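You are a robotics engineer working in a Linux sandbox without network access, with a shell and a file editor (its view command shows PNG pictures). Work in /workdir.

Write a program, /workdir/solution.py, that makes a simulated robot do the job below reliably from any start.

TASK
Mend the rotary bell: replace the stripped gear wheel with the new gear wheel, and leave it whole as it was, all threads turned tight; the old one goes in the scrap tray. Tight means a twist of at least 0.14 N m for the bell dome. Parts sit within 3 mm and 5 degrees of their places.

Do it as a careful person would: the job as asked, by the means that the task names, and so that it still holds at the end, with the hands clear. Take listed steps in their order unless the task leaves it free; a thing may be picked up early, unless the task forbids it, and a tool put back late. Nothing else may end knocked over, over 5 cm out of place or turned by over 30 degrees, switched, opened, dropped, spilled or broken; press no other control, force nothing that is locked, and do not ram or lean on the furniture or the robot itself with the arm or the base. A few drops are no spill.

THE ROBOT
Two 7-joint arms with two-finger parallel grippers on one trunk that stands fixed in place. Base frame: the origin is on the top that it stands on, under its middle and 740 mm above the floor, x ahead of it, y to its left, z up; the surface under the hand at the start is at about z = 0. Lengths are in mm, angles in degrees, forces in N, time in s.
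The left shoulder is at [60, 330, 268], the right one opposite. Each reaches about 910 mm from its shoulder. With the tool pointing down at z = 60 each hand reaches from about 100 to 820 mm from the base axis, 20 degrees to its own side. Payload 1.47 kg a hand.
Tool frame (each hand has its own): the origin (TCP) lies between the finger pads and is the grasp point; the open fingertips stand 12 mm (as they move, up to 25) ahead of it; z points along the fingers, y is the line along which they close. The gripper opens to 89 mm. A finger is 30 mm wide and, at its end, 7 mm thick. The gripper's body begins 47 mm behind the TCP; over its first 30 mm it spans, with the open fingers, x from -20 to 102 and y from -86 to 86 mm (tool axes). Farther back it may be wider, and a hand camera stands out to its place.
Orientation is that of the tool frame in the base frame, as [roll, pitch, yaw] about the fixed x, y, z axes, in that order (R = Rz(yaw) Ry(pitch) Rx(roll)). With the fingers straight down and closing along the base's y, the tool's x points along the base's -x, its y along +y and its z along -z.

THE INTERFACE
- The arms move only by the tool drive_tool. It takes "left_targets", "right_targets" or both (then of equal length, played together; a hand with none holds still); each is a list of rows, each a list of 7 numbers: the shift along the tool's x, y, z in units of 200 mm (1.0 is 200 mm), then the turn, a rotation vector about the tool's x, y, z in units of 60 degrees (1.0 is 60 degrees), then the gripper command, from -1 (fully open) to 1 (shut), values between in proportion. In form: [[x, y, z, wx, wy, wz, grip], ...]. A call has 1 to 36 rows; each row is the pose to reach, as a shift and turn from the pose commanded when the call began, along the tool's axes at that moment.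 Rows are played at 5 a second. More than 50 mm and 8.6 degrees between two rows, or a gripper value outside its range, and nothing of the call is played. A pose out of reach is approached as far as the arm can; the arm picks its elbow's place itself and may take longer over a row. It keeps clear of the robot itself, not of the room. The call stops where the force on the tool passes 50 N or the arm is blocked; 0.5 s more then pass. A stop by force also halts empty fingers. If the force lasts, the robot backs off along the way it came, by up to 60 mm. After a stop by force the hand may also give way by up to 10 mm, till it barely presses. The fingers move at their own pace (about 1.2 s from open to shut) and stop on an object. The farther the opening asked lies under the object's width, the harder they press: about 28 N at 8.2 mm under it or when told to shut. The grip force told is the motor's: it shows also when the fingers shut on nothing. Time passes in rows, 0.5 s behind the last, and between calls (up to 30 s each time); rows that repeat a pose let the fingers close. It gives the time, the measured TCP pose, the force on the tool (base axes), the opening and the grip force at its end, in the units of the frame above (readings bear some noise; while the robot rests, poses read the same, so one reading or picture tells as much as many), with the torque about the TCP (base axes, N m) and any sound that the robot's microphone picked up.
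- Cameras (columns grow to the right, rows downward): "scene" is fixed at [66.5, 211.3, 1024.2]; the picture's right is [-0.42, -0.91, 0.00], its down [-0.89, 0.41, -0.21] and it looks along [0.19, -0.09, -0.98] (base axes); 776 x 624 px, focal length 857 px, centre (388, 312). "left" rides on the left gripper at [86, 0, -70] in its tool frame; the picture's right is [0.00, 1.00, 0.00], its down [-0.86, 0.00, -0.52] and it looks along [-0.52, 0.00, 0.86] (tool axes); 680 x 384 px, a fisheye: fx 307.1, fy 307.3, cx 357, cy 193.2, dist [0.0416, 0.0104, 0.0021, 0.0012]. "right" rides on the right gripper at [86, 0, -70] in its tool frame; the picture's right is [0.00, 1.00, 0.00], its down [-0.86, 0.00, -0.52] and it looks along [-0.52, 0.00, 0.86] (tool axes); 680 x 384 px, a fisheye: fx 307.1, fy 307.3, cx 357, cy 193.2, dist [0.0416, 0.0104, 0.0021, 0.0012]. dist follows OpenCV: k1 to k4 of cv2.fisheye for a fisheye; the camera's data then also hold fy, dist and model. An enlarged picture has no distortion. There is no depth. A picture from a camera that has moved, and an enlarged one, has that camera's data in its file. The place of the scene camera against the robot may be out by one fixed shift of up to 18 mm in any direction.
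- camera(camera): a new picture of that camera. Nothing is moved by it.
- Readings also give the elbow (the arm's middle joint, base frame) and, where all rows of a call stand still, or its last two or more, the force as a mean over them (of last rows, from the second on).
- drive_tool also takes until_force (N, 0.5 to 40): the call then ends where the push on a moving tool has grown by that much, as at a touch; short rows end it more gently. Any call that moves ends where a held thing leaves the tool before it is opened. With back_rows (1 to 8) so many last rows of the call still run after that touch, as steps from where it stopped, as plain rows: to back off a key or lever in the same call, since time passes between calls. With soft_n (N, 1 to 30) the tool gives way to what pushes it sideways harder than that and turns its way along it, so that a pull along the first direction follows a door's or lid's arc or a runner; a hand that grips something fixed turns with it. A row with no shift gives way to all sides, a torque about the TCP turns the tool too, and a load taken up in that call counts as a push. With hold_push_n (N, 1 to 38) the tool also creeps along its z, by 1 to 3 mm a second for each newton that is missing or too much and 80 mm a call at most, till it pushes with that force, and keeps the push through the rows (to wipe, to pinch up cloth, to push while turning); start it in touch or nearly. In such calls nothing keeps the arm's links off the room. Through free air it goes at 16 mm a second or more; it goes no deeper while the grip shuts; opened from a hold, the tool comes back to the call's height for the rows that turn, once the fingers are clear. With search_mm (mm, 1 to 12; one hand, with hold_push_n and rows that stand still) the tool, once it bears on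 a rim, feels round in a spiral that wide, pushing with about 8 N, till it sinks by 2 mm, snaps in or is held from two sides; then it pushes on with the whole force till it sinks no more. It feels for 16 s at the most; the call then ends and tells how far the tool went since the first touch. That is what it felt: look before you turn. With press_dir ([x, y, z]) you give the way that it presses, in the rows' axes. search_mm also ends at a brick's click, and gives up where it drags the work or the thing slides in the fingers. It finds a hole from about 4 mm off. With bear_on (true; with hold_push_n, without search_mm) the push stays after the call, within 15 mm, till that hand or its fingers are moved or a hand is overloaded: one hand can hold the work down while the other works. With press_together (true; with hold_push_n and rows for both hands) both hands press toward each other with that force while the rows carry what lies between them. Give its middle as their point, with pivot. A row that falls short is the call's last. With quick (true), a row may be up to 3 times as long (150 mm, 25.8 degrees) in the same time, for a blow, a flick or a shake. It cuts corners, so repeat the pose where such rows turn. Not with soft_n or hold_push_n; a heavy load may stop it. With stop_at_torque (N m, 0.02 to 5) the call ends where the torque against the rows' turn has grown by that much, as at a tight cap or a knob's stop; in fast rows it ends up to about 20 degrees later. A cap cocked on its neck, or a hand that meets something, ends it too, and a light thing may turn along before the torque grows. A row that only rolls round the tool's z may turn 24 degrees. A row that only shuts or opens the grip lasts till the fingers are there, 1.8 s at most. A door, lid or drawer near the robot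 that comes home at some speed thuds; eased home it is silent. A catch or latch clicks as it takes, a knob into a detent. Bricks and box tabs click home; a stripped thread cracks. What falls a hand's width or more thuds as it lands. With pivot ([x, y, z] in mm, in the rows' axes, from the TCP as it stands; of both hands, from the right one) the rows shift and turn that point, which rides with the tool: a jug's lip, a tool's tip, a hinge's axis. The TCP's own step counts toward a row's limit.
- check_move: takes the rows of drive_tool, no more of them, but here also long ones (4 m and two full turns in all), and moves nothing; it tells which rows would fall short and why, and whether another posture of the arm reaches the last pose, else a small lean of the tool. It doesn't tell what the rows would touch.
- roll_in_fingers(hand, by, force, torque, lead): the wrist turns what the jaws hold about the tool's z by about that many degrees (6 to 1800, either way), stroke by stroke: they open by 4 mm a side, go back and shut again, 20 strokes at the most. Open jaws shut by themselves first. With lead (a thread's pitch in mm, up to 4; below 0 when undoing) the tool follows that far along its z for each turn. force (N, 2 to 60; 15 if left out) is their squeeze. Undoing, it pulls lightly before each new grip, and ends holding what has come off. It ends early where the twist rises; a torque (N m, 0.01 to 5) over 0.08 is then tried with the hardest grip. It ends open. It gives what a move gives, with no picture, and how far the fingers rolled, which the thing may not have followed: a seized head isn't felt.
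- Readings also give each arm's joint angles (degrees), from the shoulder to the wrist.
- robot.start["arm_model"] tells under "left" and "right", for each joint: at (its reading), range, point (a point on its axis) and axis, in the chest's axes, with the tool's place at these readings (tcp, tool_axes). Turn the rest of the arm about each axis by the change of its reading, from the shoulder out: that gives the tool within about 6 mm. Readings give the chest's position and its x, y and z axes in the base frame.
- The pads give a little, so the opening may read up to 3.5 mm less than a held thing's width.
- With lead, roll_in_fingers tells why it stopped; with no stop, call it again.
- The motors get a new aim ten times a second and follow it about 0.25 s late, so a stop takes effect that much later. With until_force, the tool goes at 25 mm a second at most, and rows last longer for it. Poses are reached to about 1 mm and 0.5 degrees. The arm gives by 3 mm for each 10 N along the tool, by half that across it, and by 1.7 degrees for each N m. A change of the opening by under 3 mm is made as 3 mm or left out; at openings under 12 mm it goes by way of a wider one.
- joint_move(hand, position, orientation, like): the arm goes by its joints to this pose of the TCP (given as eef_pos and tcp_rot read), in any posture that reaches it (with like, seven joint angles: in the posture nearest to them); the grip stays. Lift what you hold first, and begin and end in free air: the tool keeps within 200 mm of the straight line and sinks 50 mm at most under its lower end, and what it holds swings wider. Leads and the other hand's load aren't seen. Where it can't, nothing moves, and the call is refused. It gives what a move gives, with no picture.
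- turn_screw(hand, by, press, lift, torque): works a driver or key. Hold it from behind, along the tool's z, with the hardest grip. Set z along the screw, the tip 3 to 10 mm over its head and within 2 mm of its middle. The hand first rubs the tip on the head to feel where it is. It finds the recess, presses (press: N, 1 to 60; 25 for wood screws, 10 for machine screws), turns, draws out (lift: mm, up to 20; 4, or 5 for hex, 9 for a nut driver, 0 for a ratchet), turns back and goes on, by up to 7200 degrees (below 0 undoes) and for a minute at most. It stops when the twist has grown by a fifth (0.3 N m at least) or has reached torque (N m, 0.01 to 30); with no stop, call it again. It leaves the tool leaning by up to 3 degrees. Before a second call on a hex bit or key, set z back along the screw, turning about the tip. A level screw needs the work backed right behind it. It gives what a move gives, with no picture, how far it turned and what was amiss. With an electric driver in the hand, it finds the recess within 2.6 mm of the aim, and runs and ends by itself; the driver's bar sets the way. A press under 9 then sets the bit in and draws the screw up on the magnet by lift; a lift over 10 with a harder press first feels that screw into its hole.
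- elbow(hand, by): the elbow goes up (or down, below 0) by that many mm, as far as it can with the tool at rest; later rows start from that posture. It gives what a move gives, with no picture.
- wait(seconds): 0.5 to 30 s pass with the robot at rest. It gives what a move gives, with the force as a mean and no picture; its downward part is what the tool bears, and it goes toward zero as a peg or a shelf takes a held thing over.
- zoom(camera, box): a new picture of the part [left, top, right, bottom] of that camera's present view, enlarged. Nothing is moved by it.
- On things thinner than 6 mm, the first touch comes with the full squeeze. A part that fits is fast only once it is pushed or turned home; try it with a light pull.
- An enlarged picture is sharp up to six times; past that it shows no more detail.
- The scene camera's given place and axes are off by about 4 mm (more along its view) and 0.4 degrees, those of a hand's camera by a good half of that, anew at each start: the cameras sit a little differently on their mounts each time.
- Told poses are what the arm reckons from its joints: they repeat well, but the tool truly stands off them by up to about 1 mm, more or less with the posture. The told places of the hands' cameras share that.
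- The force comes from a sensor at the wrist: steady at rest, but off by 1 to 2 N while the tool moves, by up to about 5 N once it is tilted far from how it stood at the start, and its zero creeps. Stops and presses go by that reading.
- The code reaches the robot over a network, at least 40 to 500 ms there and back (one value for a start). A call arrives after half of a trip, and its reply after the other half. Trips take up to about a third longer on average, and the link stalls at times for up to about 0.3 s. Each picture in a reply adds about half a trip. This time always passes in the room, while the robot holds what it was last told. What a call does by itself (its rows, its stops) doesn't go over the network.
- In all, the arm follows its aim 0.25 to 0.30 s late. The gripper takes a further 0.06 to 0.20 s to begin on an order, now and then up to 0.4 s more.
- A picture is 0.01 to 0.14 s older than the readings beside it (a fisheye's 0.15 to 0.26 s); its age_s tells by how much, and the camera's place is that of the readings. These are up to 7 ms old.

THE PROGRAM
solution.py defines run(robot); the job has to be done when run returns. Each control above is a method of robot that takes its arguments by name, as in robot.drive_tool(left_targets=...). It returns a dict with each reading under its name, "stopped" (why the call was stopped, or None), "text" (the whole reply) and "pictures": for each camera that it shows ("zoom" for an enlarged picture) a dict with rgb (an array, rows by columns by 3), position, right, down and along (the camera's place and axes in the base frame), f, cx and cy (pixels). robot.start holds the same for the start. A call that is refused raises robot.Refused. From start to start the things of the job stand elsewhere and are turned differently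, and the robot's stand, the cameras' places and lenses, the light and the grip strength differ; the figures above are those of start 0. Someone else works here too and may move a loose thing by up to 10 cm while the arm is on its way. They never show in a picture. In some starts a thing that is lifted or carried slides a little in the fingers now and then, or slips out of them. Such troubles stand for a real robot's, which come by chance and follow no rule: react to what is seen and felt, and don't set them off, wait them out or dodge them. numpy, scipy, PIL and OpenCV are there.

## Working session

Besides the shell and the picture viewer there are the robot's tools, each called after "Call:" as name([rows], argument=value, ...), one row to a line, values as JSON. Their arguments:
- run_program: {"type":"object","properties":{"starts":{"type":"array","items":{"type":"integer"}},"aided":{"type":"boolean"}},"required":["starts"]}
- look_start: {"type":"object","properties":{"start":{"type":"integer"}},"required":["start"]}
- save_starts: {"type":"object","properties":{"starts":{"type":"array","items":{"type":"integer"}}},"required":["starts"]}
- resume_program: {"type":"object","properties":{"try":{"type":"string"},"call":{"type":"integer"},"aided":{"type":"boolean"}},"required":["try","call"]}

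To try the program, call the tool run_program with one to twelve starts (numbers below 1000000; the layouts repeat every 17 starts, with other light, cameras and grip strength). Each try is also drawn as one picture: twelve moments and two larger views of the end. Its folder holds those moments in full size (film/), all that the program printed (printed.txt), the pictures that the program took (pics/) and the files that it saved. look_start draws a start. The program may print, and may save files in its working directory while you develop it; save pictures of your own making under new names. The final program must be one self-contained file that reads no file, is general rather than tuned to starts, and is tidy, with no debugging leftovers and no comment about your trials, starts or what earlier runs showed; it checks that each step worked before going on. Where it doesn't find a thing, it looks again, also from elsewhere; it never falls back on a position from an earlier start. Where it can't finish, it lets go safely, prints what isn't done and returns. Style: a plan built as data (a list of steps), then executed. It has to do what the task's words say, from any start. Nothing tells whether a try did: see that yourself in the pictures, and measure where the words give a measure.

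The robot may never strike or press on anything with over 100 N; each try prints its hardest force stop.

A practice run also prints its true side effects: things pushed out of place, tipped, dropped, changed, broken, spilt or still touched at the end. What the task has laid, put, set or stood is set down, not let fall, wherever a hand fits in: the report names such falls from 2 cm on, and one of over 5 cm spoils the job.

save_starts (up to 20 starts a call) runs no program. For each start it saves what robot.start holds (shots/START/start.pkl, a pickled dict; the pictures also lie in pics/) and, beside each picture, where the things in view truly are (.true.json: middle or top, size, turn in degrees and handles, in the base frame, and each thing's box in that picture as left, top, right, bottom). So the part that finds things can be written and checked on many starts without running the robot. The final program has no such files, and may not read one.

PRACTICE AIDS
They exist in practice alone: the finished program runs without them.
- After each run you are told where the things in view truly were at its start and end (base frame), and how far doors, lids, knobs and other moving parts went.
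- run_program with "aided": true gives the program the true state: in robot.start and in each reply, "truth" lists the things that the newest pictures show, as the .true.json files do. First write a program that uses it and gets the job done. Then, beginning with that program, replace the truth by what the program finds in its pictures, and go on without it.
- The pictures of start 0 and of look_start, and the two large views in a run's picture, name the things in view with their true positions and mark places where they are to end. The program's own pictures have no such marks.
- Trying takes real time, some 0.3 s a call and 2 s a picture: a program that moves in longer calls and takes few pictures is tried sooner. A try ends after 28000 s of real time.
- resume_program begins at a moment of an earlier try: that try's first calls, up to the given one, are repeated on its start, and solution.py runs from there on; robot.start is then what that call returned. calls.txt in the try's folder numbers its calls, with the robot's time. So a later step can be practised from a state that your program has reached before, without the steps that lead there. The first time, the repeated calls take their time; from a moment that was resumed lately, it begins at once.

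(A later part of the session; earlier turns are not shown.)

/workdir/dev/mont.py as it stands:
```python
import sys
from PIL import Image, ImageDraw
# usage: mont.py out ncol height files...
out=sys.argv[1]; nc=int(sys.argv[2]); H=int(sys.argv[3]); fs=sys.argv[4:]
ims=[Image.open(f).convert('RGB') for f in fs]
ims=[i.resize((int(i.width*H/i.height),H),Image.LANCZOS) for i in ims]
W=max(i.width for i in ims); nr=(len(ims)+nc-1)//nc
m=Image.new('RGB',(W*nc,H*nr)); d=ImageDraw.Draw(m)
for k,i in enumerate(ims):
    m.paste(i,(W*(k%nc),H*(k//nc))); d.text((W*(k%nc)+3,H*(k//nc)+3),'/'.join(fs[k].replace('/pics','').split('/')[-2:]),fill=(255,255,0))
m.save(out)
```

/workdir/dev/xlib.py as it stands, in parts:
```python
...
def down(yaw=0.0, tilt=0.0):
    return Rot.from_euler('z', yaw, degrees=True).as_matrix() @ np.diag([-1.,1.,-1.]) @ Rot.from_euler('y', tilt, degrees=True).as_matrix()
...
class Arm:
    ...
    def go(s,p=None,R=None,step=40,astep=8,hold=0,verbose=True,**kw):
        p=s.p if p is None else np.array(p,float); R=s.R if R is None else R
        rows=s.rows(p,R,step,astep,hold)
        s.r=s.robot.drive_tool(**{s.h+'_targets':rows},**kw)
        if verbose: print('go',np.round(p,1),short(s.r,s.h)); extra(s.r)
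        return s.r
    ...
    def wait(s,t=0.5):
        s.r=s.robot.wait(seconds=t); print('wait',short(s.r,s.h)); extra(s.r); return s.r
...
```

Call:
resume_program(try="005_start1", call=55, aided=true)

```text
start 1: the program ran to its end; ended at 268 s after 65 calls; force stops 0; side effects: none; picture: runs/006_start1/film.png
truly, at the start (base frame, mm): new gear wheel middle [408.0, 33.0, 6.0], turned -35.0 degrees; bell dome middle [318.0, 170.0, 74.0], turned -90.0 degrees; bell scrap top [207.0, 149.0, 4.0], turned 43.0 degrees; thumb lever middle [296.0, 186.0, 56.0], turned to -0.0 degrees (shut 0.0, open 24.0); blue plug middle [387.0, -138.0, 6.0], turned 90.0 degrees; scrap tray middle [207.0, 149.0, 13.0], turned 43.0 degrees; blue lead middle [288.0, -170.0, 3.0]; bell parts board middle [388.0, 340.0, 10.0], turned -90.0 degrees; blue plug middle [387.0, -202.0, 6.0], turned 90.0 degrees; bell leaflet middle [605.0, 295.0, 133.0], turned -90.0 degrees; black plug middle [387.0, -248.0, 6.0], turned 90.0 degrees
truly, at the end (base frame, mm): new gear wheel middle [408.0, 33.0, 6.0], turned -35.0 degrees; bell striker middle [318.0, 170.0, 64.0], turned -90.0 degrees; retaining collar middle [318.0, 170.0, 75.0], turned -90.0 degrees; bell dome middle [257.0, 328.0, 14.0], turned 53.0 degrees; stripped gear wheel middle [318.0, 156.0, 61.0], turned -90.0 degrees; bell scrap top [207.0, 149.0, 4.0], turned 43.0 degrees; thumb lever middle [296.0, 186.0, 56.0], turned to -0.0 degrees (shut 0.0, open 24.0); blue plug middle [387.0, -138.0, 6.0], turned 90.0 degrees; scrap tray middle [207.0, 149.0, 13.0], turned 43.0 degrees; blue plug middle [387.0, -202.0, 6.0], turned 90.0 degrees; blue lead middle [288.0, -170.0, 3.0];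 black plug middle [387.0, -248.0, 6.0], turned 90.0 degrees; bell leaflet middle [605.0, 295.0, 133.0], turned -90.0 degrees; black lead middle [288.0, -280.0, 3.0]; black plug middle [387.0, -312.0, 6.0], turned 90.0 degrees; white plug middle [387.0, -357.0, 6.0], turned 90.0 degrees
truly, parts that move: thumb lever turns from 0 (shut) to 24 (open) degrees: -0 at the start, -0 to -0 on the way, -0 at the end
149.3] rot=[180.0, -0.6, -90.3] F=[-0.2, 0.5, -0.1] T=[-0.09, -0.04, 0.0] op=74.9 gf=0.1 j=[11.8, -29.1, 19.9, 156.5, 12.9, 51.5, -68.9]
go [388. 340. 150.] t=232.1 pos=[387.7, 339.7, 150.8] rot=[179.9, 0.4, -89.9] F=[-0.2, 0.2, -0.2] T=[-0.03, -0.04, 0.0] op=74.9 gf=0.1 j=[-2.2, -21.7, 0.7, 151.9, -0.2, 49.9, -91.4]
exact 4 [388 340  70] t=237.1 pos=[387.9, 339.8, 70.1] rot=[180.0, 0.0, -89.9] F=[-0.3, 0.3, -0.2] T=[-0.04, -0.05, 0.01] op=74.9 gf=0.1 j=[-1.8, -9.4, 0.0, 157.2, 0.1, 32.1, -91.7]
zoom [236, 97, 476, 337] (680, 680, 3) 775.8 343.0 267.2 [ 1.000e-04  5.171e-01 -8.560e-01]
exact 4 [388 292  55] t=241.4 pos=[387.5, 291.9, 54.7] rot=[-180.0, 0.0, -89.9] F=[0.0, 0.1, -0.2] T=[-0.02, 0.0, 0.0] op=74.9 gf=0.0 j=[2.1, -6.0, 4.7, 157.4, 1.1, 28.6, -84.1]
zoom [298, 187, 412, 301] (680, 680, 3) 1747.5 352.0 36.2 [-1.000e-04  5.171e-01 -8.560e-01]
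exact 4 [388 331  55] t=245.6 pos=[388.0, 331.3, 55.3] rot=[-180.0, 0.0, -89.9] F=[-0.2, 0.2, -0.2] T=[-0.04, -0.04, 0.0] op=74.9 gf=0.0 j=[-0.9, -6.5, 0.7, 157.7, 0.2, 28.7, -90.3]
zoom [300, 186, 414, 300] (680, 680, 3) 1749.4 339.9 42.1 [-1.00e-04  5.17e-01 -8.56e-01]
exact 4 [388 381  55] t=249.9 pos=[387.7, 382.1, 54.8] rot=[-180.0, 0.0, -89.9] F=[-0.3, 0.1, -0.2] T=[-0.02, -0.05, 0.0] op=74.9 gf=0.0 j=[-4.8, -5.6, -4.3, 156.9, -0.8, 28.7, -98.3]
zoom [299, 185, 413, 299] (680, 680, 3) 1749.4 346.1 48.0 [-2.00e-04  5.17e-01 -8.56e-01]
exact 4 [388 340  70] t=256.3 pos=[388.1, 340.4, 69.1] rot=[179.8, 0.3, -179.9] F=[-0.3, 0.1, -0.2] T=[-0.02, -0.05, 0.0] op=74.9 gf=0.0 j=[23.3, -10.2, -26.4, 157.3, -8.9, 31.9, -175.1]
zoom [185, 47, 525, 384] (680, 680, 3) 490.5 344.8 287.2 [ 0.5205  0.0038 -0.8539]
go [388. 340. 150.] t=258.0 pos=[387.3, 339.8, 150.2] rot=[179.8, -0.3, -179.7] F=[-0.2, 0.0, -0.2] T=[-0.01, -0.04, 0.0] op=74.9 gf=0.0 j=[21.7, -23.3, -23.2, 151.6, -11.8, 50.9, -171.9]
go [408.  33. 150.] t=261.1 pos=[408.3, 33.5, 150.9] rot=[-179.9, -0.1, 179.9] F=[-0.1, 0.3, -0.3] T=[-0.05, -0.01, 0.0] op=74.9 gf=0.0 j=[41.0, 3.2, -0.7, 126.7, 0.3, 50.2, -139.9]
exact 4 [408  33  40] t=266.1 pos=[408.2, 33.0, 39.6] rot=[-179.9, -0.1, 179.9] F=[0.0, 0.2, -0.2] T=[-0.03, -0.01, 0.0] op=74.9 gf=0.2 j=[43.3, 16.4, -2.8, 131.3, 1.8, 32.4, -141.0]
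zoom [300, 184, 414, 298] (680, 680, 3) 1749.4 339.9 54.5 [ 0.5146 -0.0025 -0.8575]
go [408.  33. 150.] t=267.8 pos=[407.4, 33.8, 150.7] rot=[-179.9, 0.0, -179.6] F=[-0.2, 0.1, -0.5] T=[-0.02, -0.04, 0.02] op=74.9 gf=0.0 j=[42.4, 3.0, -2.0, 126.9, 0.2, 50.0, -139.4]
```

```bash
cd /workdir; head -34 runs/006_start1/printed.txt | cut -c1-200; ls runs/006_start1/pics/*zoom.png; P=runs/006_start1/pics; Z=($(ls $P/*zoom.png)); python3 dev/mont.py /tmp/a.png 2 680 ${Z[1]} ${Z[3]} ${Z[5]} ${Z[7]};  python3 dev/mont.py /tmp/b.png 3 600 ${Z[@]:8}
```

```text
go [ 300. -330.  330.] t=199.3 pos=[300.5, -329.8, 330.2] rot=[180.0, 0.1, -180.0] F=[0.2, 0.0, 0.3] T=[0.0, 0.04, 0.0] op=88.8 gf=0.0 j=[29.0, -50.6, -17.3, 137.7, -13.3, 91.4, -162.6]
go [318. 170. 150.] t=200.2 pos=[318.3, 170.6, 150.2] rot=[-179.8, 0.0, -179.7] F=[-0.2, -0.1, -0.1] T=[-0.01, -0.02, 0.0] op=74.9 gf=0.0 j=[-34.2, -56.1, 60.5, 152.3, 49.5, 72.4, 171.1]
go [318. 170. 125.] t=201.2 pos=[317.5, 170.7, 124.9] rot=[179.7, 0.1, 179.8] F=[-0.1, -0.2, -0.1] T=[0.02, -0.02, 0.0] op=74.9 gf=0.1 j=[-34.7, -54.6, 65.1, 154.2, 52.5, 68.0, 170.3]
go [318. 170. 125.] t=202.1 pos=[318.5, 169.9, 125.2] rot=[179.8, 0.1, 179.7] F=[-0.3, 0.0, -0.2] T=[0.0, -0.04, 0.0] op=74.9 gf=0.2 j=[-34.9, -54.5, 65.2, 154.1, 52.6, 67.9, 170.3]
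go [318. 170. 125.] t=203.1 pos=[318.0, 169.7, 125.0] rot=[-179.9, -0.3, -179.8] F=[-0.1, 0.2, -0.2] T=[-0.03, -0.01, 0.0] op=74.9 gf=0.0 j=[-35.1, -54.2, 65.1, 154.0, 52.6, 68.2, 170.6]
go [318. 170. 125.] t=204.1 pos=[317.4, 169.7, 124.9] rot=[-179.8, 0.4, 179.8] F=[-0.1, 0.4, -0.2] T=[-0.07, -0.02, 0.0] op=74.9 gf=0.1 j=[-34.3, -54.7, 64.9, 154.5, 53.1, 67.7, 170.2]
go [318. 170. 125.] t=205.0 pos=[318.6, 170.6, 125.0] rot=[-179.9, -0.3, -179.8] F=[-0.2, 0.2, -0.1] T=[-0.03, -0.03, 0.0] op=74.9 gf=0.0 j=[-35.3, -54.0, 65.1, 154.0, 52.6, 68.1, 170.4]
zoom [276, 126, 436, 286] (680, 680, 3) 1245.5 344.3 283.7 [ 0.5129 -0.     -0.8584]
zoom [298, 155, 412, 269] (680, 680, 3) 1780.2 352.2 226.5 [ 5.130e-01  1.000e-04 -8.584e-01]
go [318. 170. 125.] t=208.8 pos=[317.6, 169.5, 125.3] rot=[-180.0, 0.0, 89.8] F=[-0.7, 0.5, 0.0] T=[-0.07, -0.1, 0.0] op=74.9 gf=0.0 j=[-21.7, -39.1, 54.8, 156.1, 38.5, 55.7, 91.7]
go [318. 170. 125.] t=209.8 pos=[318.6, 170.0, 125.1] rot=[-180.0, 0.0, 89.9] F=[-0.3, -0.1, -0.2] T=[0.0, -0.05, -0.01] op=74.9 gf=0.1 j=[-21.9, -38.9, 54.8, 156.0, 38.4, 55.7, 91.7]
go [318. 170. 125.] t=210.7 pos=[317.8, 170.6, 124.0] rot=[-180.0, 0.0, 89.9] F=[-0.1, 0.0, -0.3] T=[-0.01, -0.01, 0.0] op=74.9 gf=0.1 j=[-21.8, -38.9, 54.8, 156.3, 38.5, 55.5, 91.6]
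go [318. 170. 125.] t=211.7 pos=[317.7, 169.3, 125.3] rot=[180.0, 0.0, 90.4] F=[-0.2, 0.1, -0.1] T=[-0.02, -0.03, 0.0] op=74.9 gf=0.0 j=[-21.8, -39.1, 54.9, 156.1, 38.6, 55.8, 92.3]
go [318. 170. 125.] t=212.6 pos=[317.8, 170.6, 124.9] rot=[-180.0, 0.0, 89.9] F=[-0.2, -0.1, -0.2] T=[0.01, -0.02, 0.0] op=74.9 gf=0.0 j=[-21.7, -39.0, 54.6, 156.2, 38.4, 55.7, 91.6]
zoom [277, 127, 437, 287] (680, 680, 3) 1243.5 339.9 279.3 [-0.0016 -0.5168 -0.8562]
zoom [300, 157, 414, 271] (680, 680, 3) 1778.1 339.9 214.3 [-0.0015 -0.5168 -0.8562]
go [318. 170. 125.] t=216.4 pos=[318.7, 169.5, 125.3] rot=[180.0, -0.1, -0.3] F=[0.0, 0.1, -0.3] T=[-0.01, -0.01, 0.0] op=74.9 gf=0.1 j=[-4.9, -29.4, 38.2, 157.4, 23.7, 48.9, 13.2]
go [318. 170. 125.] t=217.4 pos=[317.4, 170.1, 125.1] rot=[180.0, -0.1, 0.4] F=[-0.1, 0.2, -0.3] T=[-0.03, -0.01, 0.01] op=74.9 gf=0.0 j=[-4.9, -29.7, 38.3, 157.7, 23.9, 49.0, 13.7]
go [318. 170. 125.] t=218.4 pos=[317.6, 170.2, 125.1] rot=[180.0, 0.0, -0.1] F=[-0.2, 0.1, -0.3] T=[-0.03, -0.03, 0.0] op=74.9 gf=0.0 j=[-4.8, -29.6, 38.2, 157.7, 23.8, 49.0, 13.3]
go [318. 170. 125.] t=219.3 pos=[318.4, 169.3, 125.1] rot=[180.0, -0.1, -0.1] F=[-0.1, -0.1, -0.3] T=[0.01, -0.03, 0.0] op=74.9 gf=0.0 j=[-4.9, -29.4, 38.3, 157.5, 23.7, 48.9, 13.4]
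go [318. 170. 125.] t=220.3 pos=[317.7, 170.3, 125.0] rot=[180.0, 0.0, -0.1] F=[-0.2, -0.1, -0.4] T=[0.0, -0.04, 0.0] op=74.9 gf=0.0 j=[-4.8, -29.6, 38.2, 157.7, 23.8, 48.9, 13.3]
zoom [277, 126, 437, 286] (680, 680, 3) 1245.5 339.9 283.7 [-0.5168  0.0019 -0.8561]
zoom [300, 155, 414, 269] (680, 680, 3) 1782.2 339.9 226.0 [-0.5168  0.0019 -0.8562]
go [318. 170. 125.] t=224.1 pos=[318.5, 170.5, 124.6] rot=[179.9, 0.3, -90.0] F=[-0.3, 0.1, -0.4] T=[-0.02, -0.05, 0.0] op=74.9 gf=0.0 j=[12.7, -24.8, 19.9, 158.0, 11.1, 46.3, -66.8]
go [318. 170. 125.] t=225.1 pos=[317.9, 169.8, 124.8] rot=[179.8, -0.4, -89.8] F=[-0.1, 0.1, -0.4] T=[-0.02, -0.02, 0.0] op=74.9 gf=0.1 j=[13.0, -25.1, 19.5, 158.3, 11.9, 46.1, -67.3]
go [318. 170. 125.] t=226.0 pos=[317.8, 169.8, 124.7] rot=[-179.8, -0.1, -89.8] F=[-0.2, 0.0, -0.5] T=[-0.02, -0.04, -0.01] op=74.9 gf=0.1 j=[13.0, -25.3, 19.9, 158.5, 11.6, 45.9, -66.8]
go [318. 170. 125.] t=227.0 pos=[318.3, 169.8, 125.7] rot=[179.8, 0.5, -90.3] F=[-0.1, 0.1, -0.4] T=[-0.02, -0.02, 0.0] op=74.9 gf=0.1 j=[12.9, -24.9, 20.0, 157.8, 11.0, 46.7, -66.8]
go [318. 170. 125.] t=227.9 pos=[317.9, 170.0, 125.4] rot=[-179.9, 0.1, -89.8] F=[-0.1, 0.0, -0.3] T=[-0.01, -0.03, 0.0] op=74.9 gf=0.0 j=[13.0, -25.3, 19.9, 158.3, 11.4, 46.2, -66.7]
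zoom [277, 125, 437, 285] (680, 680, 3) 1245.5 339.9 287.8 [-1.000e-04  5.190e-01 -8.548e-01]
zoom [299, 155, 413, 269] (680, 680, 3) 1780.2 345.8 226.1 [ 0.      0.519  -0.8547]
go [318. 170. 150.] t=229.6 pos=[317.4, 170.0, 149.3] rot=[180.0, -0.6, -90.3] F=[-0.2, 0.5, -0.1] T=[-0.09, -0.04, 0.0] op=74.9 gf=0.1 j=[11.8, -29.1, 19.9, 156.5, 12.9, 51.5, -68.9]
go [388. 340. 150.] t=232.1 pos=[387.7, 339.7, 150.8] rot=[179.9, 0.4, -89.9] F=[-0.2, 0.2, -0.2] T=[-0.03, -0.04, 0.0] op=74.9 gf=0.1 j=[-2.2, -21.7, 0.7, 151.9, -0.2, 49.9, -91.4]
exact 4 [388 340  70] t=237.1 pos=[387.9, 339.8, 70.1] rot=[180.0, 0.0, -89.9] F=[-0.3, 0.3, -0.2] T=[-0.04, -0.05, 0.01] op=74.9 gf=0.1 j=[-1.8, -9.4, 0.0, 157.2, 0.1, 32.1, -91.7]
zoom [236, 97, 476, 337] (680, 680, 3) 775.8 343.0 267.2 [ 1.000e-04  5.171e-01 -8.560e-01]
runs/006_start1/pics/081_zoom.png
runs/006_start1/pics/082_zoom.png
runs/006_start1/pics/089_zoom.png
runs/006_start1/pics/090_zoom.png
runs/006_start1/pics/097_zoom.png
runs/006_start1/pics/098_zoom.png
runs/006_start1/pics/104_zoom.png
runs/006_start1/pics/105_zoom.png
runs/006_start1/pics/113_zoom.png
runs/006_start1/pics/118_zoom.png
runs/006_start1/pics/124_zoom.png
runs/006_start1/pics/129_zoom.png
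runs/006_start1/pics/134_zoom.png
runs/006_start1/pics/142_zoom.png
```

View /tmp/a.png

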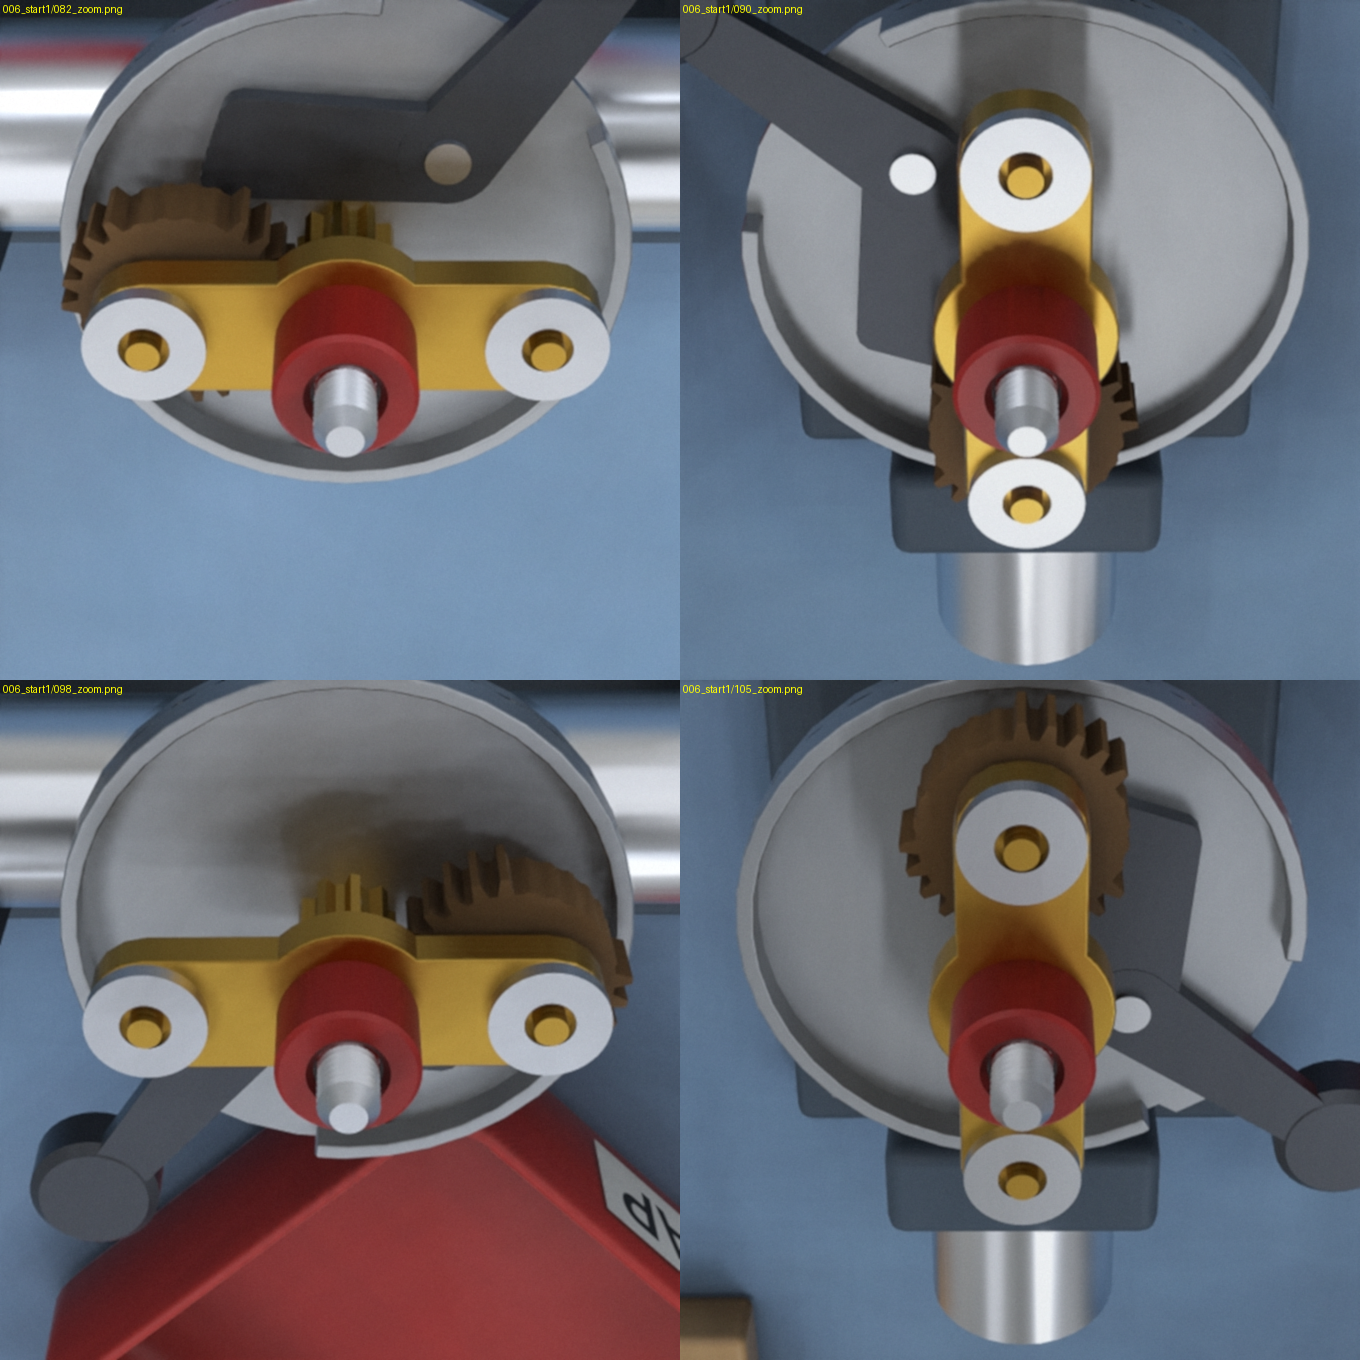

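View /tmp/b.png

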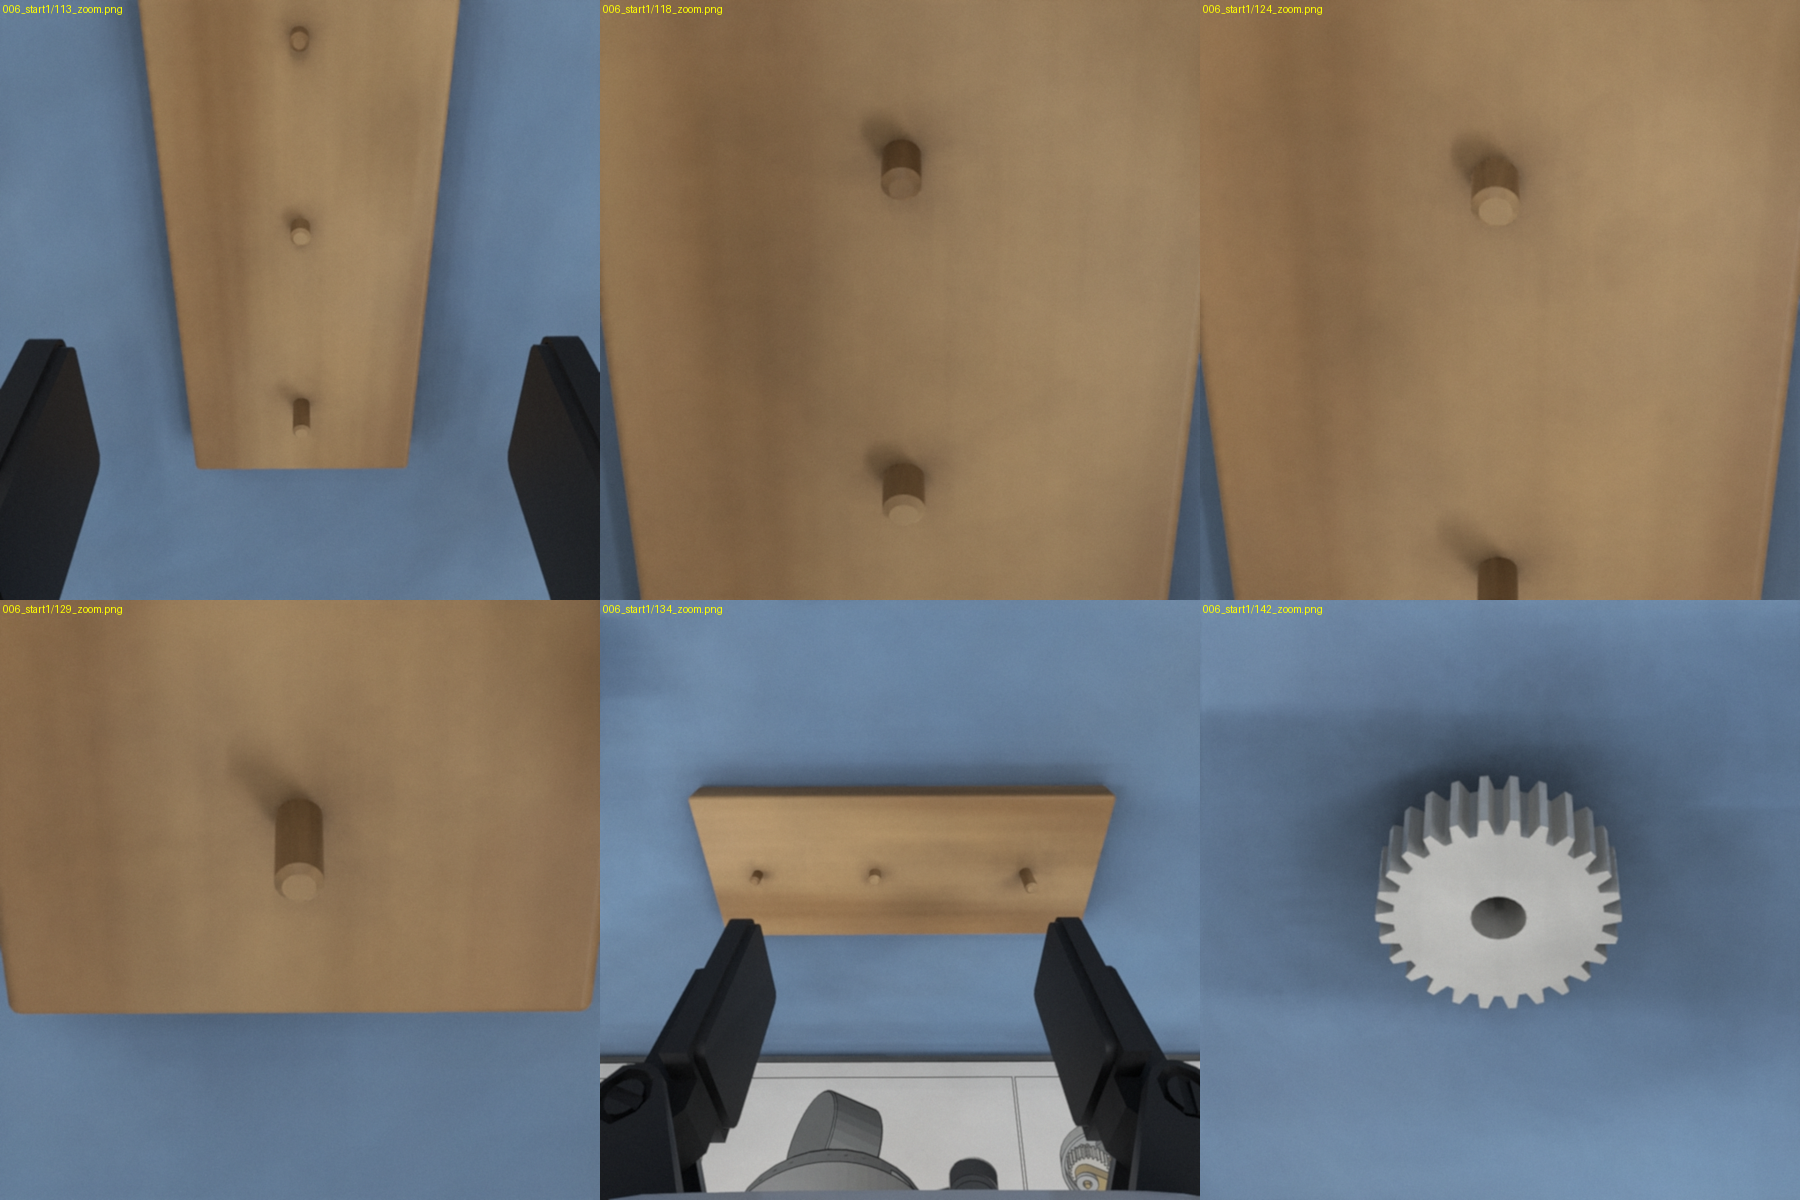

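```bash
cd /workdir; cat > dev/e5.py <<'EOF'
def run(robot):
    L=Arm(robot,'left')
    L.go([330,250,200],down(0)); 
    def step(d,w=(0,0,0),n=1,hold=0,**kw):
        p0=L.p; R0=L.R
        rows=[[*(np.array(d)*k/n/200),*(np.array(w)*k/n/60),L.g] for k in range(1,n+1)]
        rows=[[float(x) for x in r] for r in rows+[rows[-1]]*hold]
        t0=L.r['t']
        L.r=robot.drive_tool(left_targets=rows,**kw)
        print(d,w,n,hold,kw,'err',np.round(R0.T@(L.p-p0)-d,2),np.round(Rot.from_matrix(R0.T@L.R).as_rotvec(degrees=True)-w,2),L.r['left_eef_pos'],L.r['left_tcp_rot'],round(L.r['t']-t0,1))
    for k in range(3): step((0,0,0))
    for k in range(3): step((0,0,0),hold=3)
    for k in range(4): step((0.3*(-1)**k,0,0))
    for k in range(4): step((0,0.3*(-1)**k,0),hold=3)
    for k in range(4): step((0,1*(-1)**k,0))
    for k in range(4): step((0,0,0),(0,0.3*(-1)**k,0))
    for k in range(4): step((0,0,3*(-1)**k))
    for k in range(4): step((0,0,10*(-1)**k),n=5)
    for k in range(4): step((0,0,10*(-1)**k),n=5,hold=3)
    for k in range(6): step((0.3*(-1)**k,0,0),until_force=10)
    for k in range(6): step((0,0.5*(-1)**k,0),until_force=10,hold=2)
    for k in range(6): step((0,0,10*(-1)**k),n=5,until_force=10)
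    for k in range(4): step((0,0,0),(0,0.3*(-1)**k,0),until_force=10)
    for k in range(4): step((0,0,10*(-1)**k),n=5,soft_n=5)
    for k in range(4): step((0,0,10*(-1)**k),n=5,stop_at_torque=1,w=(0,0,0.5*(-1)**k))
    L.wait(); L.wait(2)
EOF
cat dev/xlib.py dev/e5.py > solution.py
```

```text
(no output)
```

Call:
run_program(starts=[0], aided=true)

```text
start 0: the program ran to its end; ended at 84 s after 67 calls; force stops 0; side effects: none; picture: runs/007_start0/film.png
truly, at the start (base frame, mm): new gear wheel middle [189.0, 12.0, 6.0], turned -35.0 degrees; bell dome middle [318.0, 120.0, 74.0], turned -90.0 degrees; bell scrap top [278.0, -78.0, 4.0], turned 83.0 degrees; bell parts board middle [388.0, 290.0, 10.0], turned -90.0 degrees; bell leaflet middle [584.0, 202.0, 133.0], turned -100.0 degrees; scrap tray middle [278.0, -78.0, 13.0], turned 83.0 degrees; thumb lever middle [296.0, 136.0, 56.0], turned to -0.0 degrees (shut 0.0, open 24.0); blue plug middle [387.0, -188.0, 6.0], turned 90.0 degrees; blue plug middle [387.0, -252.0, 6.0], turned 90.0 degrees; blue lead middle [288.0, -220.0, 3.0]; black plug middle [387.0, -298.0, 6.0], turned 90.0 degrees; pedal ball race middle [328.0, 650.0, 23.0], turned -90.0 degrees; black lead middle [288.0, -330.0, 3.0]; black plug middle [387.0, -362.0, 6.0], turned 90.0 degrees; pedal ball race middle [265.0, 643.0, 23.0], turned -90.0 degrees
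truly, at the end (base frame, mm): new gear wheel middle [189.0, 12.0, 6.0], turned -35.0 degrees; bell dome middle [318.0, 120.0, 74.0], turned -90.0 degrees; bell scrap top [278.0, -78.0, 4.0], turned 83.0 degrees; thumb lever middle [296.0, 136.0, 56.0], turned to -0.0 degrees (shut 0.0, open 24.0); bell parts board middle [388.0, 290.0, 10.0], turned -90.0 degrees; bell leaflet middle [584.0, 202.0, 133.0], turned -100.0 degrees; scrap tray middle [278.0, -78.0, 13.0], turned 83.0 degrees; blue plug middle [387.0, -188.0, 6.0], turned 90.0 degrees; blue plug middle [387.0, -252.0, 6.0], turned 90.0 degrees; blue lead middle [288.0, -220.0, 3.0]; black plug middle [387.0, -298.0, 6.0], turned 90.0 degrees; black lead middle [288.0, -330.0, 3.0]; black plug middle [387.0, -362.0, 6.0], turned 90.0 degrees; pedal ball race middle [265.0, 643.0, 23.0], turned -90.0 degrees; pedal ball race middle [328.0, 650.0, 23.0], turned -90.0 degrees
truly, parts that move: thumb lever turns from 0 (shut) to 24 (open) degrees: -0 at the start, -0 to -0 on the way, -0 at the end
rr [-0.3 -0.  -0.4] [-0.  -0.1  0. ] [330.1, 250.2, 200.0] [-180.0, 0.1, -179.9] 1.6
(0, 0, 10) (0, 0, 0) 5 0 {'until_force': 10} err [ 0.32 -0.4   0.1 ] [ 0.   0.1 -0. ] [329.8, 249.8, 189.9] [-180.0, 0.0, -179.9] 1.6
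(0, 0, -10) (0, 0, 0) 5 0 {'until_force': 10} err [-0.5  0.3 -0.1] [-0.  -0.1  0. ] [330.3, 250.1, 200.0] [-180.0, 0.1, -179.9] 1.6
(0, 0, 10) (0, 0, 0) 5 0 {'until_force': 10} err [ 0.52  0.   -0.2 ] [ 0.   0.1 -0. ] [329.8, 250.1, 190.2] [-180.0, 0.0, -179.9] 1.8
(0, 0, -10) (0, 0, 0) 5 0 {'until_force': 10} err [-0.3 -0.   0.1] [-0.  -0.1  0. ] [330.1, 250.1, 200.1] [-180.0, 0.1, -179.9] 1.6
(0, 0, 0) (0, 0.3, 0) 1 0 {'until_force': 10} err [0.1 0.  0.4] [-0.2  0.2  0. ] [330.0, 250.1, 199.7] [179.8, -0.4, -179.9] 0.8
(0, 0, 0) (0, -0.3, 0) 1 0 {'until_force': 10} err [-0.1 -0.1 -0.2] [ 0.2 -0.2 -0. ] [330.1, 250.0, 199.9] [180.0, 0.1, -179.9] 0.9
(0, 0, 0) (0, 0.3, 0) 1 0 {'until_force': 10} err [0.2 0.2 0.3] [-0.2  0.3  0. ] [329.9, 250.2, 199.6] [179.8, -0.5, -179.9] 0.8
(0, 0, 0) (0, -0.3, 0) 1 0 {'until_force': 10} err [-0.2 -0.2 -0.2] [ 0.2 -0.3 -0. ] [330.1, 250.0, 199.8] [-180.0, 0.1, -179.9] 0.8
(0, 0, 10) (0, 0, 0) 5 0 {'soft_n': 5} err [ 0.22 -0.1  -0.1 ] [ 0.   0.1 -0. ] [329.9, 249.9, 189.9] [-180.0, 0.0, -179.9] 1.6
(0, 0, -10) (0, 0, 0) 5 0 {'soft_n': 5} err [ 0.1  0.  -0.4] [0. 0. 0.] [329.8, 249.9, 200.3] [-180.0, 0.0, -179.9] 1.6
(0, 0, 10) (0, 0, 0) 5 0 {'soft_n': 5} err [-0.2  0.1  0.2] [0. 0. 0.] [330.0, 250.0, 190.1] [-180.0, 0.0, -179.9] 1.6
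(0, 0, -10) (0, 0, 0) 5 0 {'soft_n': 5} err [0.2 0.  0.4] [0. 0. 0.] [329.8, 250.0, 199.7] [-180.0, 0.0, -179.9] 1.7
(0, 0, 10) (0, 0, 0.5) 5 0 {'stop_at_torque': 1} err [ 0.1 -0.2  0.1] [-0.  0.  0.] [329.7, 249.8, 189.6] [180.0, 0.0, 179.6] 1.6
(0, 0, -10) (0, 0, -0.5) 5 0 {'stop_at_torque': 1} err [-0.1  0.2 -0.2] [-0.  -0.2  0. ] [329.8, 250.0, 199.8] [180.0, 0.2, -179.9] 1.6
(0, 0, 10) (0, 0, 0.5) 5 0 {'stop_at_torque': 1} err [ 0.23  0.1  -0.  ] [0.  0.1 0.1] [329.6, 250.1, 189.8] [-180.0, 0.1, 179.5] 1.6
(0, 0, -10) (0, 0, -0.5) 5 0 {'stop_at_torque': 1} err [-0.42  0.   -0.4 ] [-0.  -0.1 -0.1] [330.0, 250.1, 200.2] [180.0, 0.2, -179.9] 1.6
wait t=81.5 pos=[329.9, 250.0, 199.9] rot=[180.0, 0.2, -179.9] F=[-0.1, 0.1, -0.2] T=[-0.02, -0.02, 0.01] op=88.8 gf=0.0 j=[-37.6, -54.4, 45.3, 151.7, 36.6, 75.9, 162.8]
wait t=84.1 pos=[329.9, 250.1, 199.9] rot=[180.0, 0.2, -179.9] F=[0.2, 0.1, -0.1] T=[-0.02, 0.03, 0.0] op=88.8 gf=0.0 j=[-37.6, -54.4, 45.3, 151.7, 36.6, 75.9, 162.8]
```

```bash
cd /workdir; cat runs/007_start0/printed.txt | cut -c1-200
```

```text
go [330. 250. 200.] t=1.4 pos=[330.2, 250.1, 199.4] rot=[179.9, 0.2, -179.9] F=[0.0, 0.1, -0.4] T=[-0.02, 0.0, 0.0] op=88.8 gf=0.1 j=[-37.8, -54.5, 45.5, 151.7, 36.6, 75.8, 162.7]
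(0, 0, 0) (0, 0, 0) 1 0 {} err [-0.3  0.4 -0.4] [0.1 0.1 0. ] [330.5, 250.5, 199.8] [180.0, 0.1, -179.9] 0.9
(0, 0, 0) (0, 0, 0) 1 0 {} err [0. 0. 0.] [0. 0. 0.] [330.5, 250.5, 199.8] [180.0, 0.1, -179.9] 0.8
(0, 0, 0) (0, 0, 0) 1 0 {} err [ 0.1  0.  -0. ] [0. 0. 0.] [330.4, 250.5, 199.8] [180.0, 0.1, -179.9] 0.8
(0, 0, 0) (0, 0, 0) 1 3 {} err [-0.1 -0.   0. ] [0. 0. 0.] [330.5, 250.5, 199.8] [180.0, 0.1, -179.9] 1.4
(0, 0, 0) (0, 0, 0) 1 3 {} err [ 0.1  0.  -0. ] [0. 0. 0.] [330.4, 250.5, 199.8] [180.0, 0.1, -179.9] 1.4
(0, 0, 0) (0, 0, 0) 1 3 {} err [-0.1 -0.   0. ] [0. 0. 0.] [330.5, 250.5, 199.8] [180.0, 0.1, -179.9] 1.4
(0.3, 0, 0) (0, 0, 0) 1 0 {} err [ 0.2 -0.8  0.1] [ 0.  -0.   0.1] [330.0, 249.7, 199.7] [180.0, 0.1, 180.0] 0.8
(-0.3, 0, 0) (0, 0, 0) 1 0 {} err [0.3 0.1 0. ] [-0.   0.  -0.1] [330.0, 249.8, 199.7] [180.0, 0.1, -179.9] 0.9
(0.3, 0, 0) (0, 0, 0) 1 0 {} err [-0.3  0.   0. ] [0. 0. 0.] [330.0, 249.8, 199.7] [180.0, 0.1, -179.9] 0.8
(-0.3, 0, 0) (0, 0, 0) 1 0 {} err [0.3 0.  0. ] [0. 0. 0.] [330.0, 249.8, 199.7] [180.0, 0.1, -179.9] 0.8
(0, 0.3, 0) (0, 0, 0) 1 3 {} err [-0.2  0.5 -0.1] [0. 0. 0.] [330.2, 250.6, 199.8] [180.0, 0.1, -179.9] 1.4
(0, -0.3, 0) (0, 0, 0) 1 3 {} err [ 0.3 -0.7  0.2] [0. 0. 0.] [329.9, 249.6, 199.6] [180.0, 0.1, -179.9] 1.4
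(0, 0.3, 0) (0, 0, 0) 1 3 {} err [-0.4  0.5  0. ] [0. 0. 0.] [330.3, 250.4, 199.6] [180.0, 0.1, -179.9] 1.4
(0, -0.3, 0) (0, 0, 0) 1 3 {} err [ 0.5 -0.4 -0.1] [0. 0. 0.] [329.8, 249.7, 199.7] [180.0, 0.1, -179.9] 1.5
(0, 1, 0) (0, 0, 0) 1 0 {} err [-0.5  0.1  0. ] [0. 0. 0.] [330.3, 250.8, 199.7] [180.0, 0.1, -179.9] 0.8
(0, -1, 0) (0, 0, 0) 1 0 {} err [ 0.4 -0.3 -0. ] [0. 0. 0.] [329.9, 249.5, 199.7] [180.0, 0.1, -179.9] 0.8
(0, 1, 0) (0, 0, 0) 1 0 {} err [-0.4 -0.1  0. ] [0. 0. 0.] [330.3, 250.4, 199.7] [180.0, 0.1, -179.9] 0.8
(0, -1, 0) (0, 0, 0) 1 0 {} err [ 0.1  1.  -0. ] [0. 0. 0.] [330.2, 250.4, 199.7] [180.0, 0.1, -179.9] 0.8
(0, 0, 0) (0, 0.3, 0) 1 0 {} err [ 0.3 -1.   0.4] [-0.2  0.2  0. ] [329.9, 249.4, 199.3] [179.8, -0.4, -179.9] 0.9
(0, 0, 0) (0, -0.3, 0) 1 0 {} err [-0.1 -0.2 -0.2] [ 0.2 -0.2  0.1] [330.0, 249.2, 199.5] [180.0, 0.1, -180.0] 0.8
(0, 0, 0) (0, 0.3, 0) 1 0 {} err [0.2 0.4 0.3] [-0.2  0.2 -0.1] [329.8, 249.6, 199.2] [179.8, -0.4, -179.9] 0.8
(0, 0, 0) (0, -0.3, 0) 1 0 {} err [ 0.01 -0.1  -1.4 ] [ 0.2 -0.2 -0. ] [329.8, 249.5, 200.6] [-180.0, 0.1, -179.9] 0.8
(0, 0, 3) (0, 0, 0) 1 0 {} err [-0.19 -0.    0.7 ] [ 0.   0.1 -0. ] [330.0, 249.5, 196.9] [-180.0, 0.0, -179.9] 0.9
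(0, 0, -3) (0, 0, 0) 1 0 {} err [-0.1  0.1 -0.3] [-0.  -0.1  0. ] [330.1, 249.6, 200.2] [-180.0, 0.1, -179.9] 0.8
(0, 0, 3) (0, 0, 0) 1 0 {} err [-0.09 -0.2   0.3 ] [ 0.   0.1 -0. ] [330.2, 249.4, 196.9] [-180.0, 0.0, -179.9] 0.8
(0, 0, -3) (0, 0, 0) 1 0 {} err [0.4 0.2 0. ] [-0.  -0.1  0. ] [329.8, 249.6, 199.9] [-180.0, 0.1, -179.9] 0.8
(0, 0, 10) (0, 0, 0) 5 0 {} err [ 0.22 -0.2   0.8 ] [0.  0.1 0.1] [329.6, 249.4, 189.1] [-180.0, 0.0, 180.0] 1.6
(0, 0, -10) (0, 0, 0) 5 0 {} err [-0.4  0.2 -0.7] [-0.  -0.1 -0.1] [330.0, 249.6, 199.8] [-180.0, 0.1, -179.9] 1.6
(0, 0, 10) (0, 0, 0) 5 0 {} err [-0.08  0.1   0.  ] [ 0.   0.1 -0. ] [330.1, 249.7, 189.8] [-180.0, 0.0, -179.9] 1.6
(0, 0, -10) (0, 0, 0) 5 0 {} err [0.1 0.  0.3] [-0.  -0.1  0. ] [330.0, 249.7, 199.5] [-180.0, 0.1, -179.9] 1.7
(0, 0, 10) (0, 0, 0) 5 3 {} err [ 0.62  0.1  -0.6 ] [0. 0. 0.] [329.4, 249.8, 190.1] [-180.0, 0.1, -179.9] 2.2
(0, 0, -10) (0, 0, 0) 5 3 {} err [-0.42 -0.2   0.4 ] [ 0.   0.1 -0. ] [329.8, 249.6, 199.7] [-180.0, 0.0, -179.9] 2.2
(0, 0, 10) (0, 0, 0) 5 3 {} err [0. 0. 0.] [-0.  -0.1  0. ] [329.8, 249.6, 189.7] [-180.0, 0.1, -179.9] 2.2
(0, 0, -10) (0, 0, 0) 5 3 {} err [-0.02  0.5   0.2 ] [ 0.   0.1 -0. ] [329.8, 250.1, 199.5] [-180.0, 0.0, -179.9] 2.2
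(0.3, 0, 0) (0, 0, 0) 1 0 {'until_force': 10} err [-0.3  0.   0. ] [-0.  -0.1  0. ] [329.8, 250.1, 199.5] [-180.0, 0.1, -179.9] 0.8
(-0.3, 0, 0) (0, 0, 0) 1 0 {'until_force': 10} err [0.3 0.  0. ] [0. 0. 0.] [329.8, 250.1, 199.5] [-180.0, 0.1, -179.9] 0.8
(0.3, 0, 0) (0, 0, 0) 1 0 {'until_force': 10} err [-0.3  0.   0. ] [0. 0. 0.] [329.8, 250.1, 199.5] [-180.0, 0.1, -179.9] 0.8
(-0.3, 0, 0) (0, 0, 0) 1 0 {'until_force': 10} err [0.3 0.  0. ] [0. 0. 0.] [329.8, 250.1, 199.5] [-180.0, 0.1, -179.9] 0.9
(0.3, 0, 0) (0, 0, 0) 1 0 {'until_force': 10} err [-0.3  0.   0. ] [0. 0. 0.] [329.8, 250.1, 199.5] [-180.0, 0.1, -179.9] 0.8
(-0.3, 0, 0) (0, 0, 0) 1 0 {'until_force': 10} err [0.3 0.  0. ] [0. 0. 0.] [329.8, 250.1, 199.5] [-180.0, 0.1, -179.9] 0.8
(0, 0.5, 0) (0, 0, 0) 1 2 {'until_force': 10} err [ 0.  -0.5  0. ] [0. 0. 0.] [329.8, 250.1, 199.5] [-180.0, 0.1, -179.9] 1.2
(0, -0.5, 0) (0, 0, 0) 1 2 {'until_force': 10} err [0.  0.5 0. ] [0. 0. 0.] [329.8, 250.1, 199.5] [-180.0, 0.1, -179.9] 1.2
(0, 0.5, 0) (0, 0, 0) 1 2 {'until_force': 10} err [ 0.  -0.5  0. ] [0. 0. 0.] [329.8, 250.1, 199.5] [-180.0, 0.1, -179.9] 1.2
(0, -0.5, 0) (0, 0, 0) 1 2 {'until_force': 10} err [0.  0.5 0. ] [0. 0. 0.] [329.8, 250.1, 199.5] [-180.0, 0.1, -179.9] 1.2
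(0, 0.5, 0) (0, 0, 0) 1 2 {'until_force': 10} err [ 0.  -0.5  0. ] [0. 0. 0.] [329.8, 250.1, 199.5] [-180.0, 0.1, -179.9] 1.2
(0, -0.5, 0) (0, 0, 0) 1 2 {'until_force': 10} err [0.  0.5 0. ] [0. 0. 0.] [329.8, 250.1, 199.5] [-180.0, 0.1, -179.9] 1.3
(0, 0, 10) (0, 0, 0) 5 0 {'until_force': 10} err [ 0.02  0.1  -0.1 ] [ 0.   0.1 -0. ] [329.8, 250.2, 189.6] [-180.0, 0.0, -179.9] 1.6
(0, 0, -10) (0, 0, 0) 5 0 {'until_force': 10} err [-0.3 -0.  -0.4] [-0.  -0.1  0. ] [330.1, 250.2, 200.0] [-180.0, 0.1, -179.9] 1.6
(0, 0, 10) (0, 0, 0) 5 0 {'until_force': 10} err [ 0.32 -0.4   0.1 ] [ 0.   0.1 -0. ] [329.8, 249.8, 189.9] [-180.0, 0.0, -179.9] 1.6
(0, 0, -10) (0, 0, 0) 5 0 {'until_force': 10} err [-0.5  0.3 -0.1] [-0.  -0.1  0. ] [330.3, 250.1, 200.0] [-180.0, 0.1, -179.9] 1.6
(0, 0, 10) (0, 0, 0) 5 0 {'until_force': 10} err [ 0.52  0.   -0.2 ] [ 0.   0.1 -0. ] [329.8, 250.1, 190.2] [-180.0, 0.0, -179.9] 1.8
(0, 0, -10) (0, 0, 0) 5 0 {'until_force': 10} err [-0.3 -0.   0.1] [-0.  -0.1  0. ] [330.1, 250.1, 200.1] [-180.0, 0.1, -179.9] 1.6
(0, 0, 0) (0, 0.3, 0) 1 0 {'until_force': 10} err [0.1 0.  0.4] [-0.2  0.2  0. ] [330.0, 250.1, 199.7] [179.8, -0.4, -179.9] 0.8
(0, 0, 0) (0, -0.3, 0) 1 0 {'until_force': 10} err [-0.1 -0.1 -0.2] [ 0.2 -0.2 -0. ] [330.1, 250.0, 199.9] [180.0, 0.1, -179.9] 0.9
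(0, 0, 0) (0, 0.3, 0) 1 0 {'until_force': 10} err [0.2 0.2 0.3] [-0.2  0.3  0. ] [329.9, 250.2, 199.6] [179.8, -0.5, -179.9] 0.8
(0, 0, 0) (0, -0.3, 0) 1 0 {'until_force': 10} err [-0.2 -0.2 -0.2] [ 0.2 -0.3 -0. ] [330.1, 250.0, 199.8] [-180.0, 0.1, -179.9] 0.8
(0, 0, 10) (0, 0, 0) 5 0 {'soft_n': 5} err [ 0.22 -0.1  -0.1 ] [ 0.   0.1 -0. ] [329.9, 249.9, 189.9] [-180.0, 0.0, -179.9] 1.6
(0, 0, -10) (0, 0, 0) 5 0 {'soft_n': 5} err [ 0.1  0.  -0.4] [0. 0. 0.] [329.8, 249.9, 200.3] [-180.0, 0.0, -179.9] 1.6
(0, 0, 10) (0, 0, 0) 5 0 {'soft_n': 5} err [-0.2  0.1  0.2] [0. 0. 0.] [330.0, 250.0, 190.1] [-180.0, 0.0, -179.9] 1.6
(0, 0, -10) (0, 0, 0) 5 0 {'soft_n': 5} err [0.2 0.  0.4] [0. 0. 0.] [329.8, 250.0, 199.7] [-180.0, 0.0, -179.9] 1.7
(0, 0, 10) (0, 0, 0.5) 5 0 {'stop_at_torque': 1} err [ 0.1 -0.2  0.1] [-0.  0.  0.] [329.7, 249.8, 189.6] [180.0, 0.0, 179.6] 1.6
(0, 0, -10) (0, 0, -0.5) 5 0 {'stop_at_torque': 1} err [-0.1  0.2 -0.2] [-0.  -0.2  0. ] [329.8, 250.0, 199.8] [180.0, 0.2, -179.9] 1.6
(0, 0, 10) (0, 0, 0.5) 5 0 {'stop_at_torque': 1} err [ 0.23  0.1  -0.  ] [0.  0.1 0.1] [329.6, 250.1, 189.8] [-180.0, 0.1, 179.5] 1.6
(0, 0, -10) (0, 0, -0.5) 5 0 {'stop_at_torque': 1} err [-0.42  0.   -0.4 ] [-0.  -0.1 -0.1] [330.0, 250.1, 200.2] [180.0, 0.2, -179.9] 1.6
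wait t=81.5 pos=[329.9, 250.0, 199.9] rot=[180.0, 0.2, -179.9] F=[-0.1, 0.1, -0.2] T=[-0.02, -0.02, 0.01] op=88.8 gf=0.0 j=[-37.6, -54.4, 45.3, 151.7, 36.6, 75.9, 162.8]
wait t=84.1 pos=[329.9, 250.1, 199.9] rot=[180.0, 0.2, -179.9] F=[0.2, 0.1, -0.1] T=[-0.02, 0.03, 0.0] op=88.8 gf=0.0 j=[-37.6, -54.4, 45.3, 151.7, 36.6, 75.9, 162.8]
```

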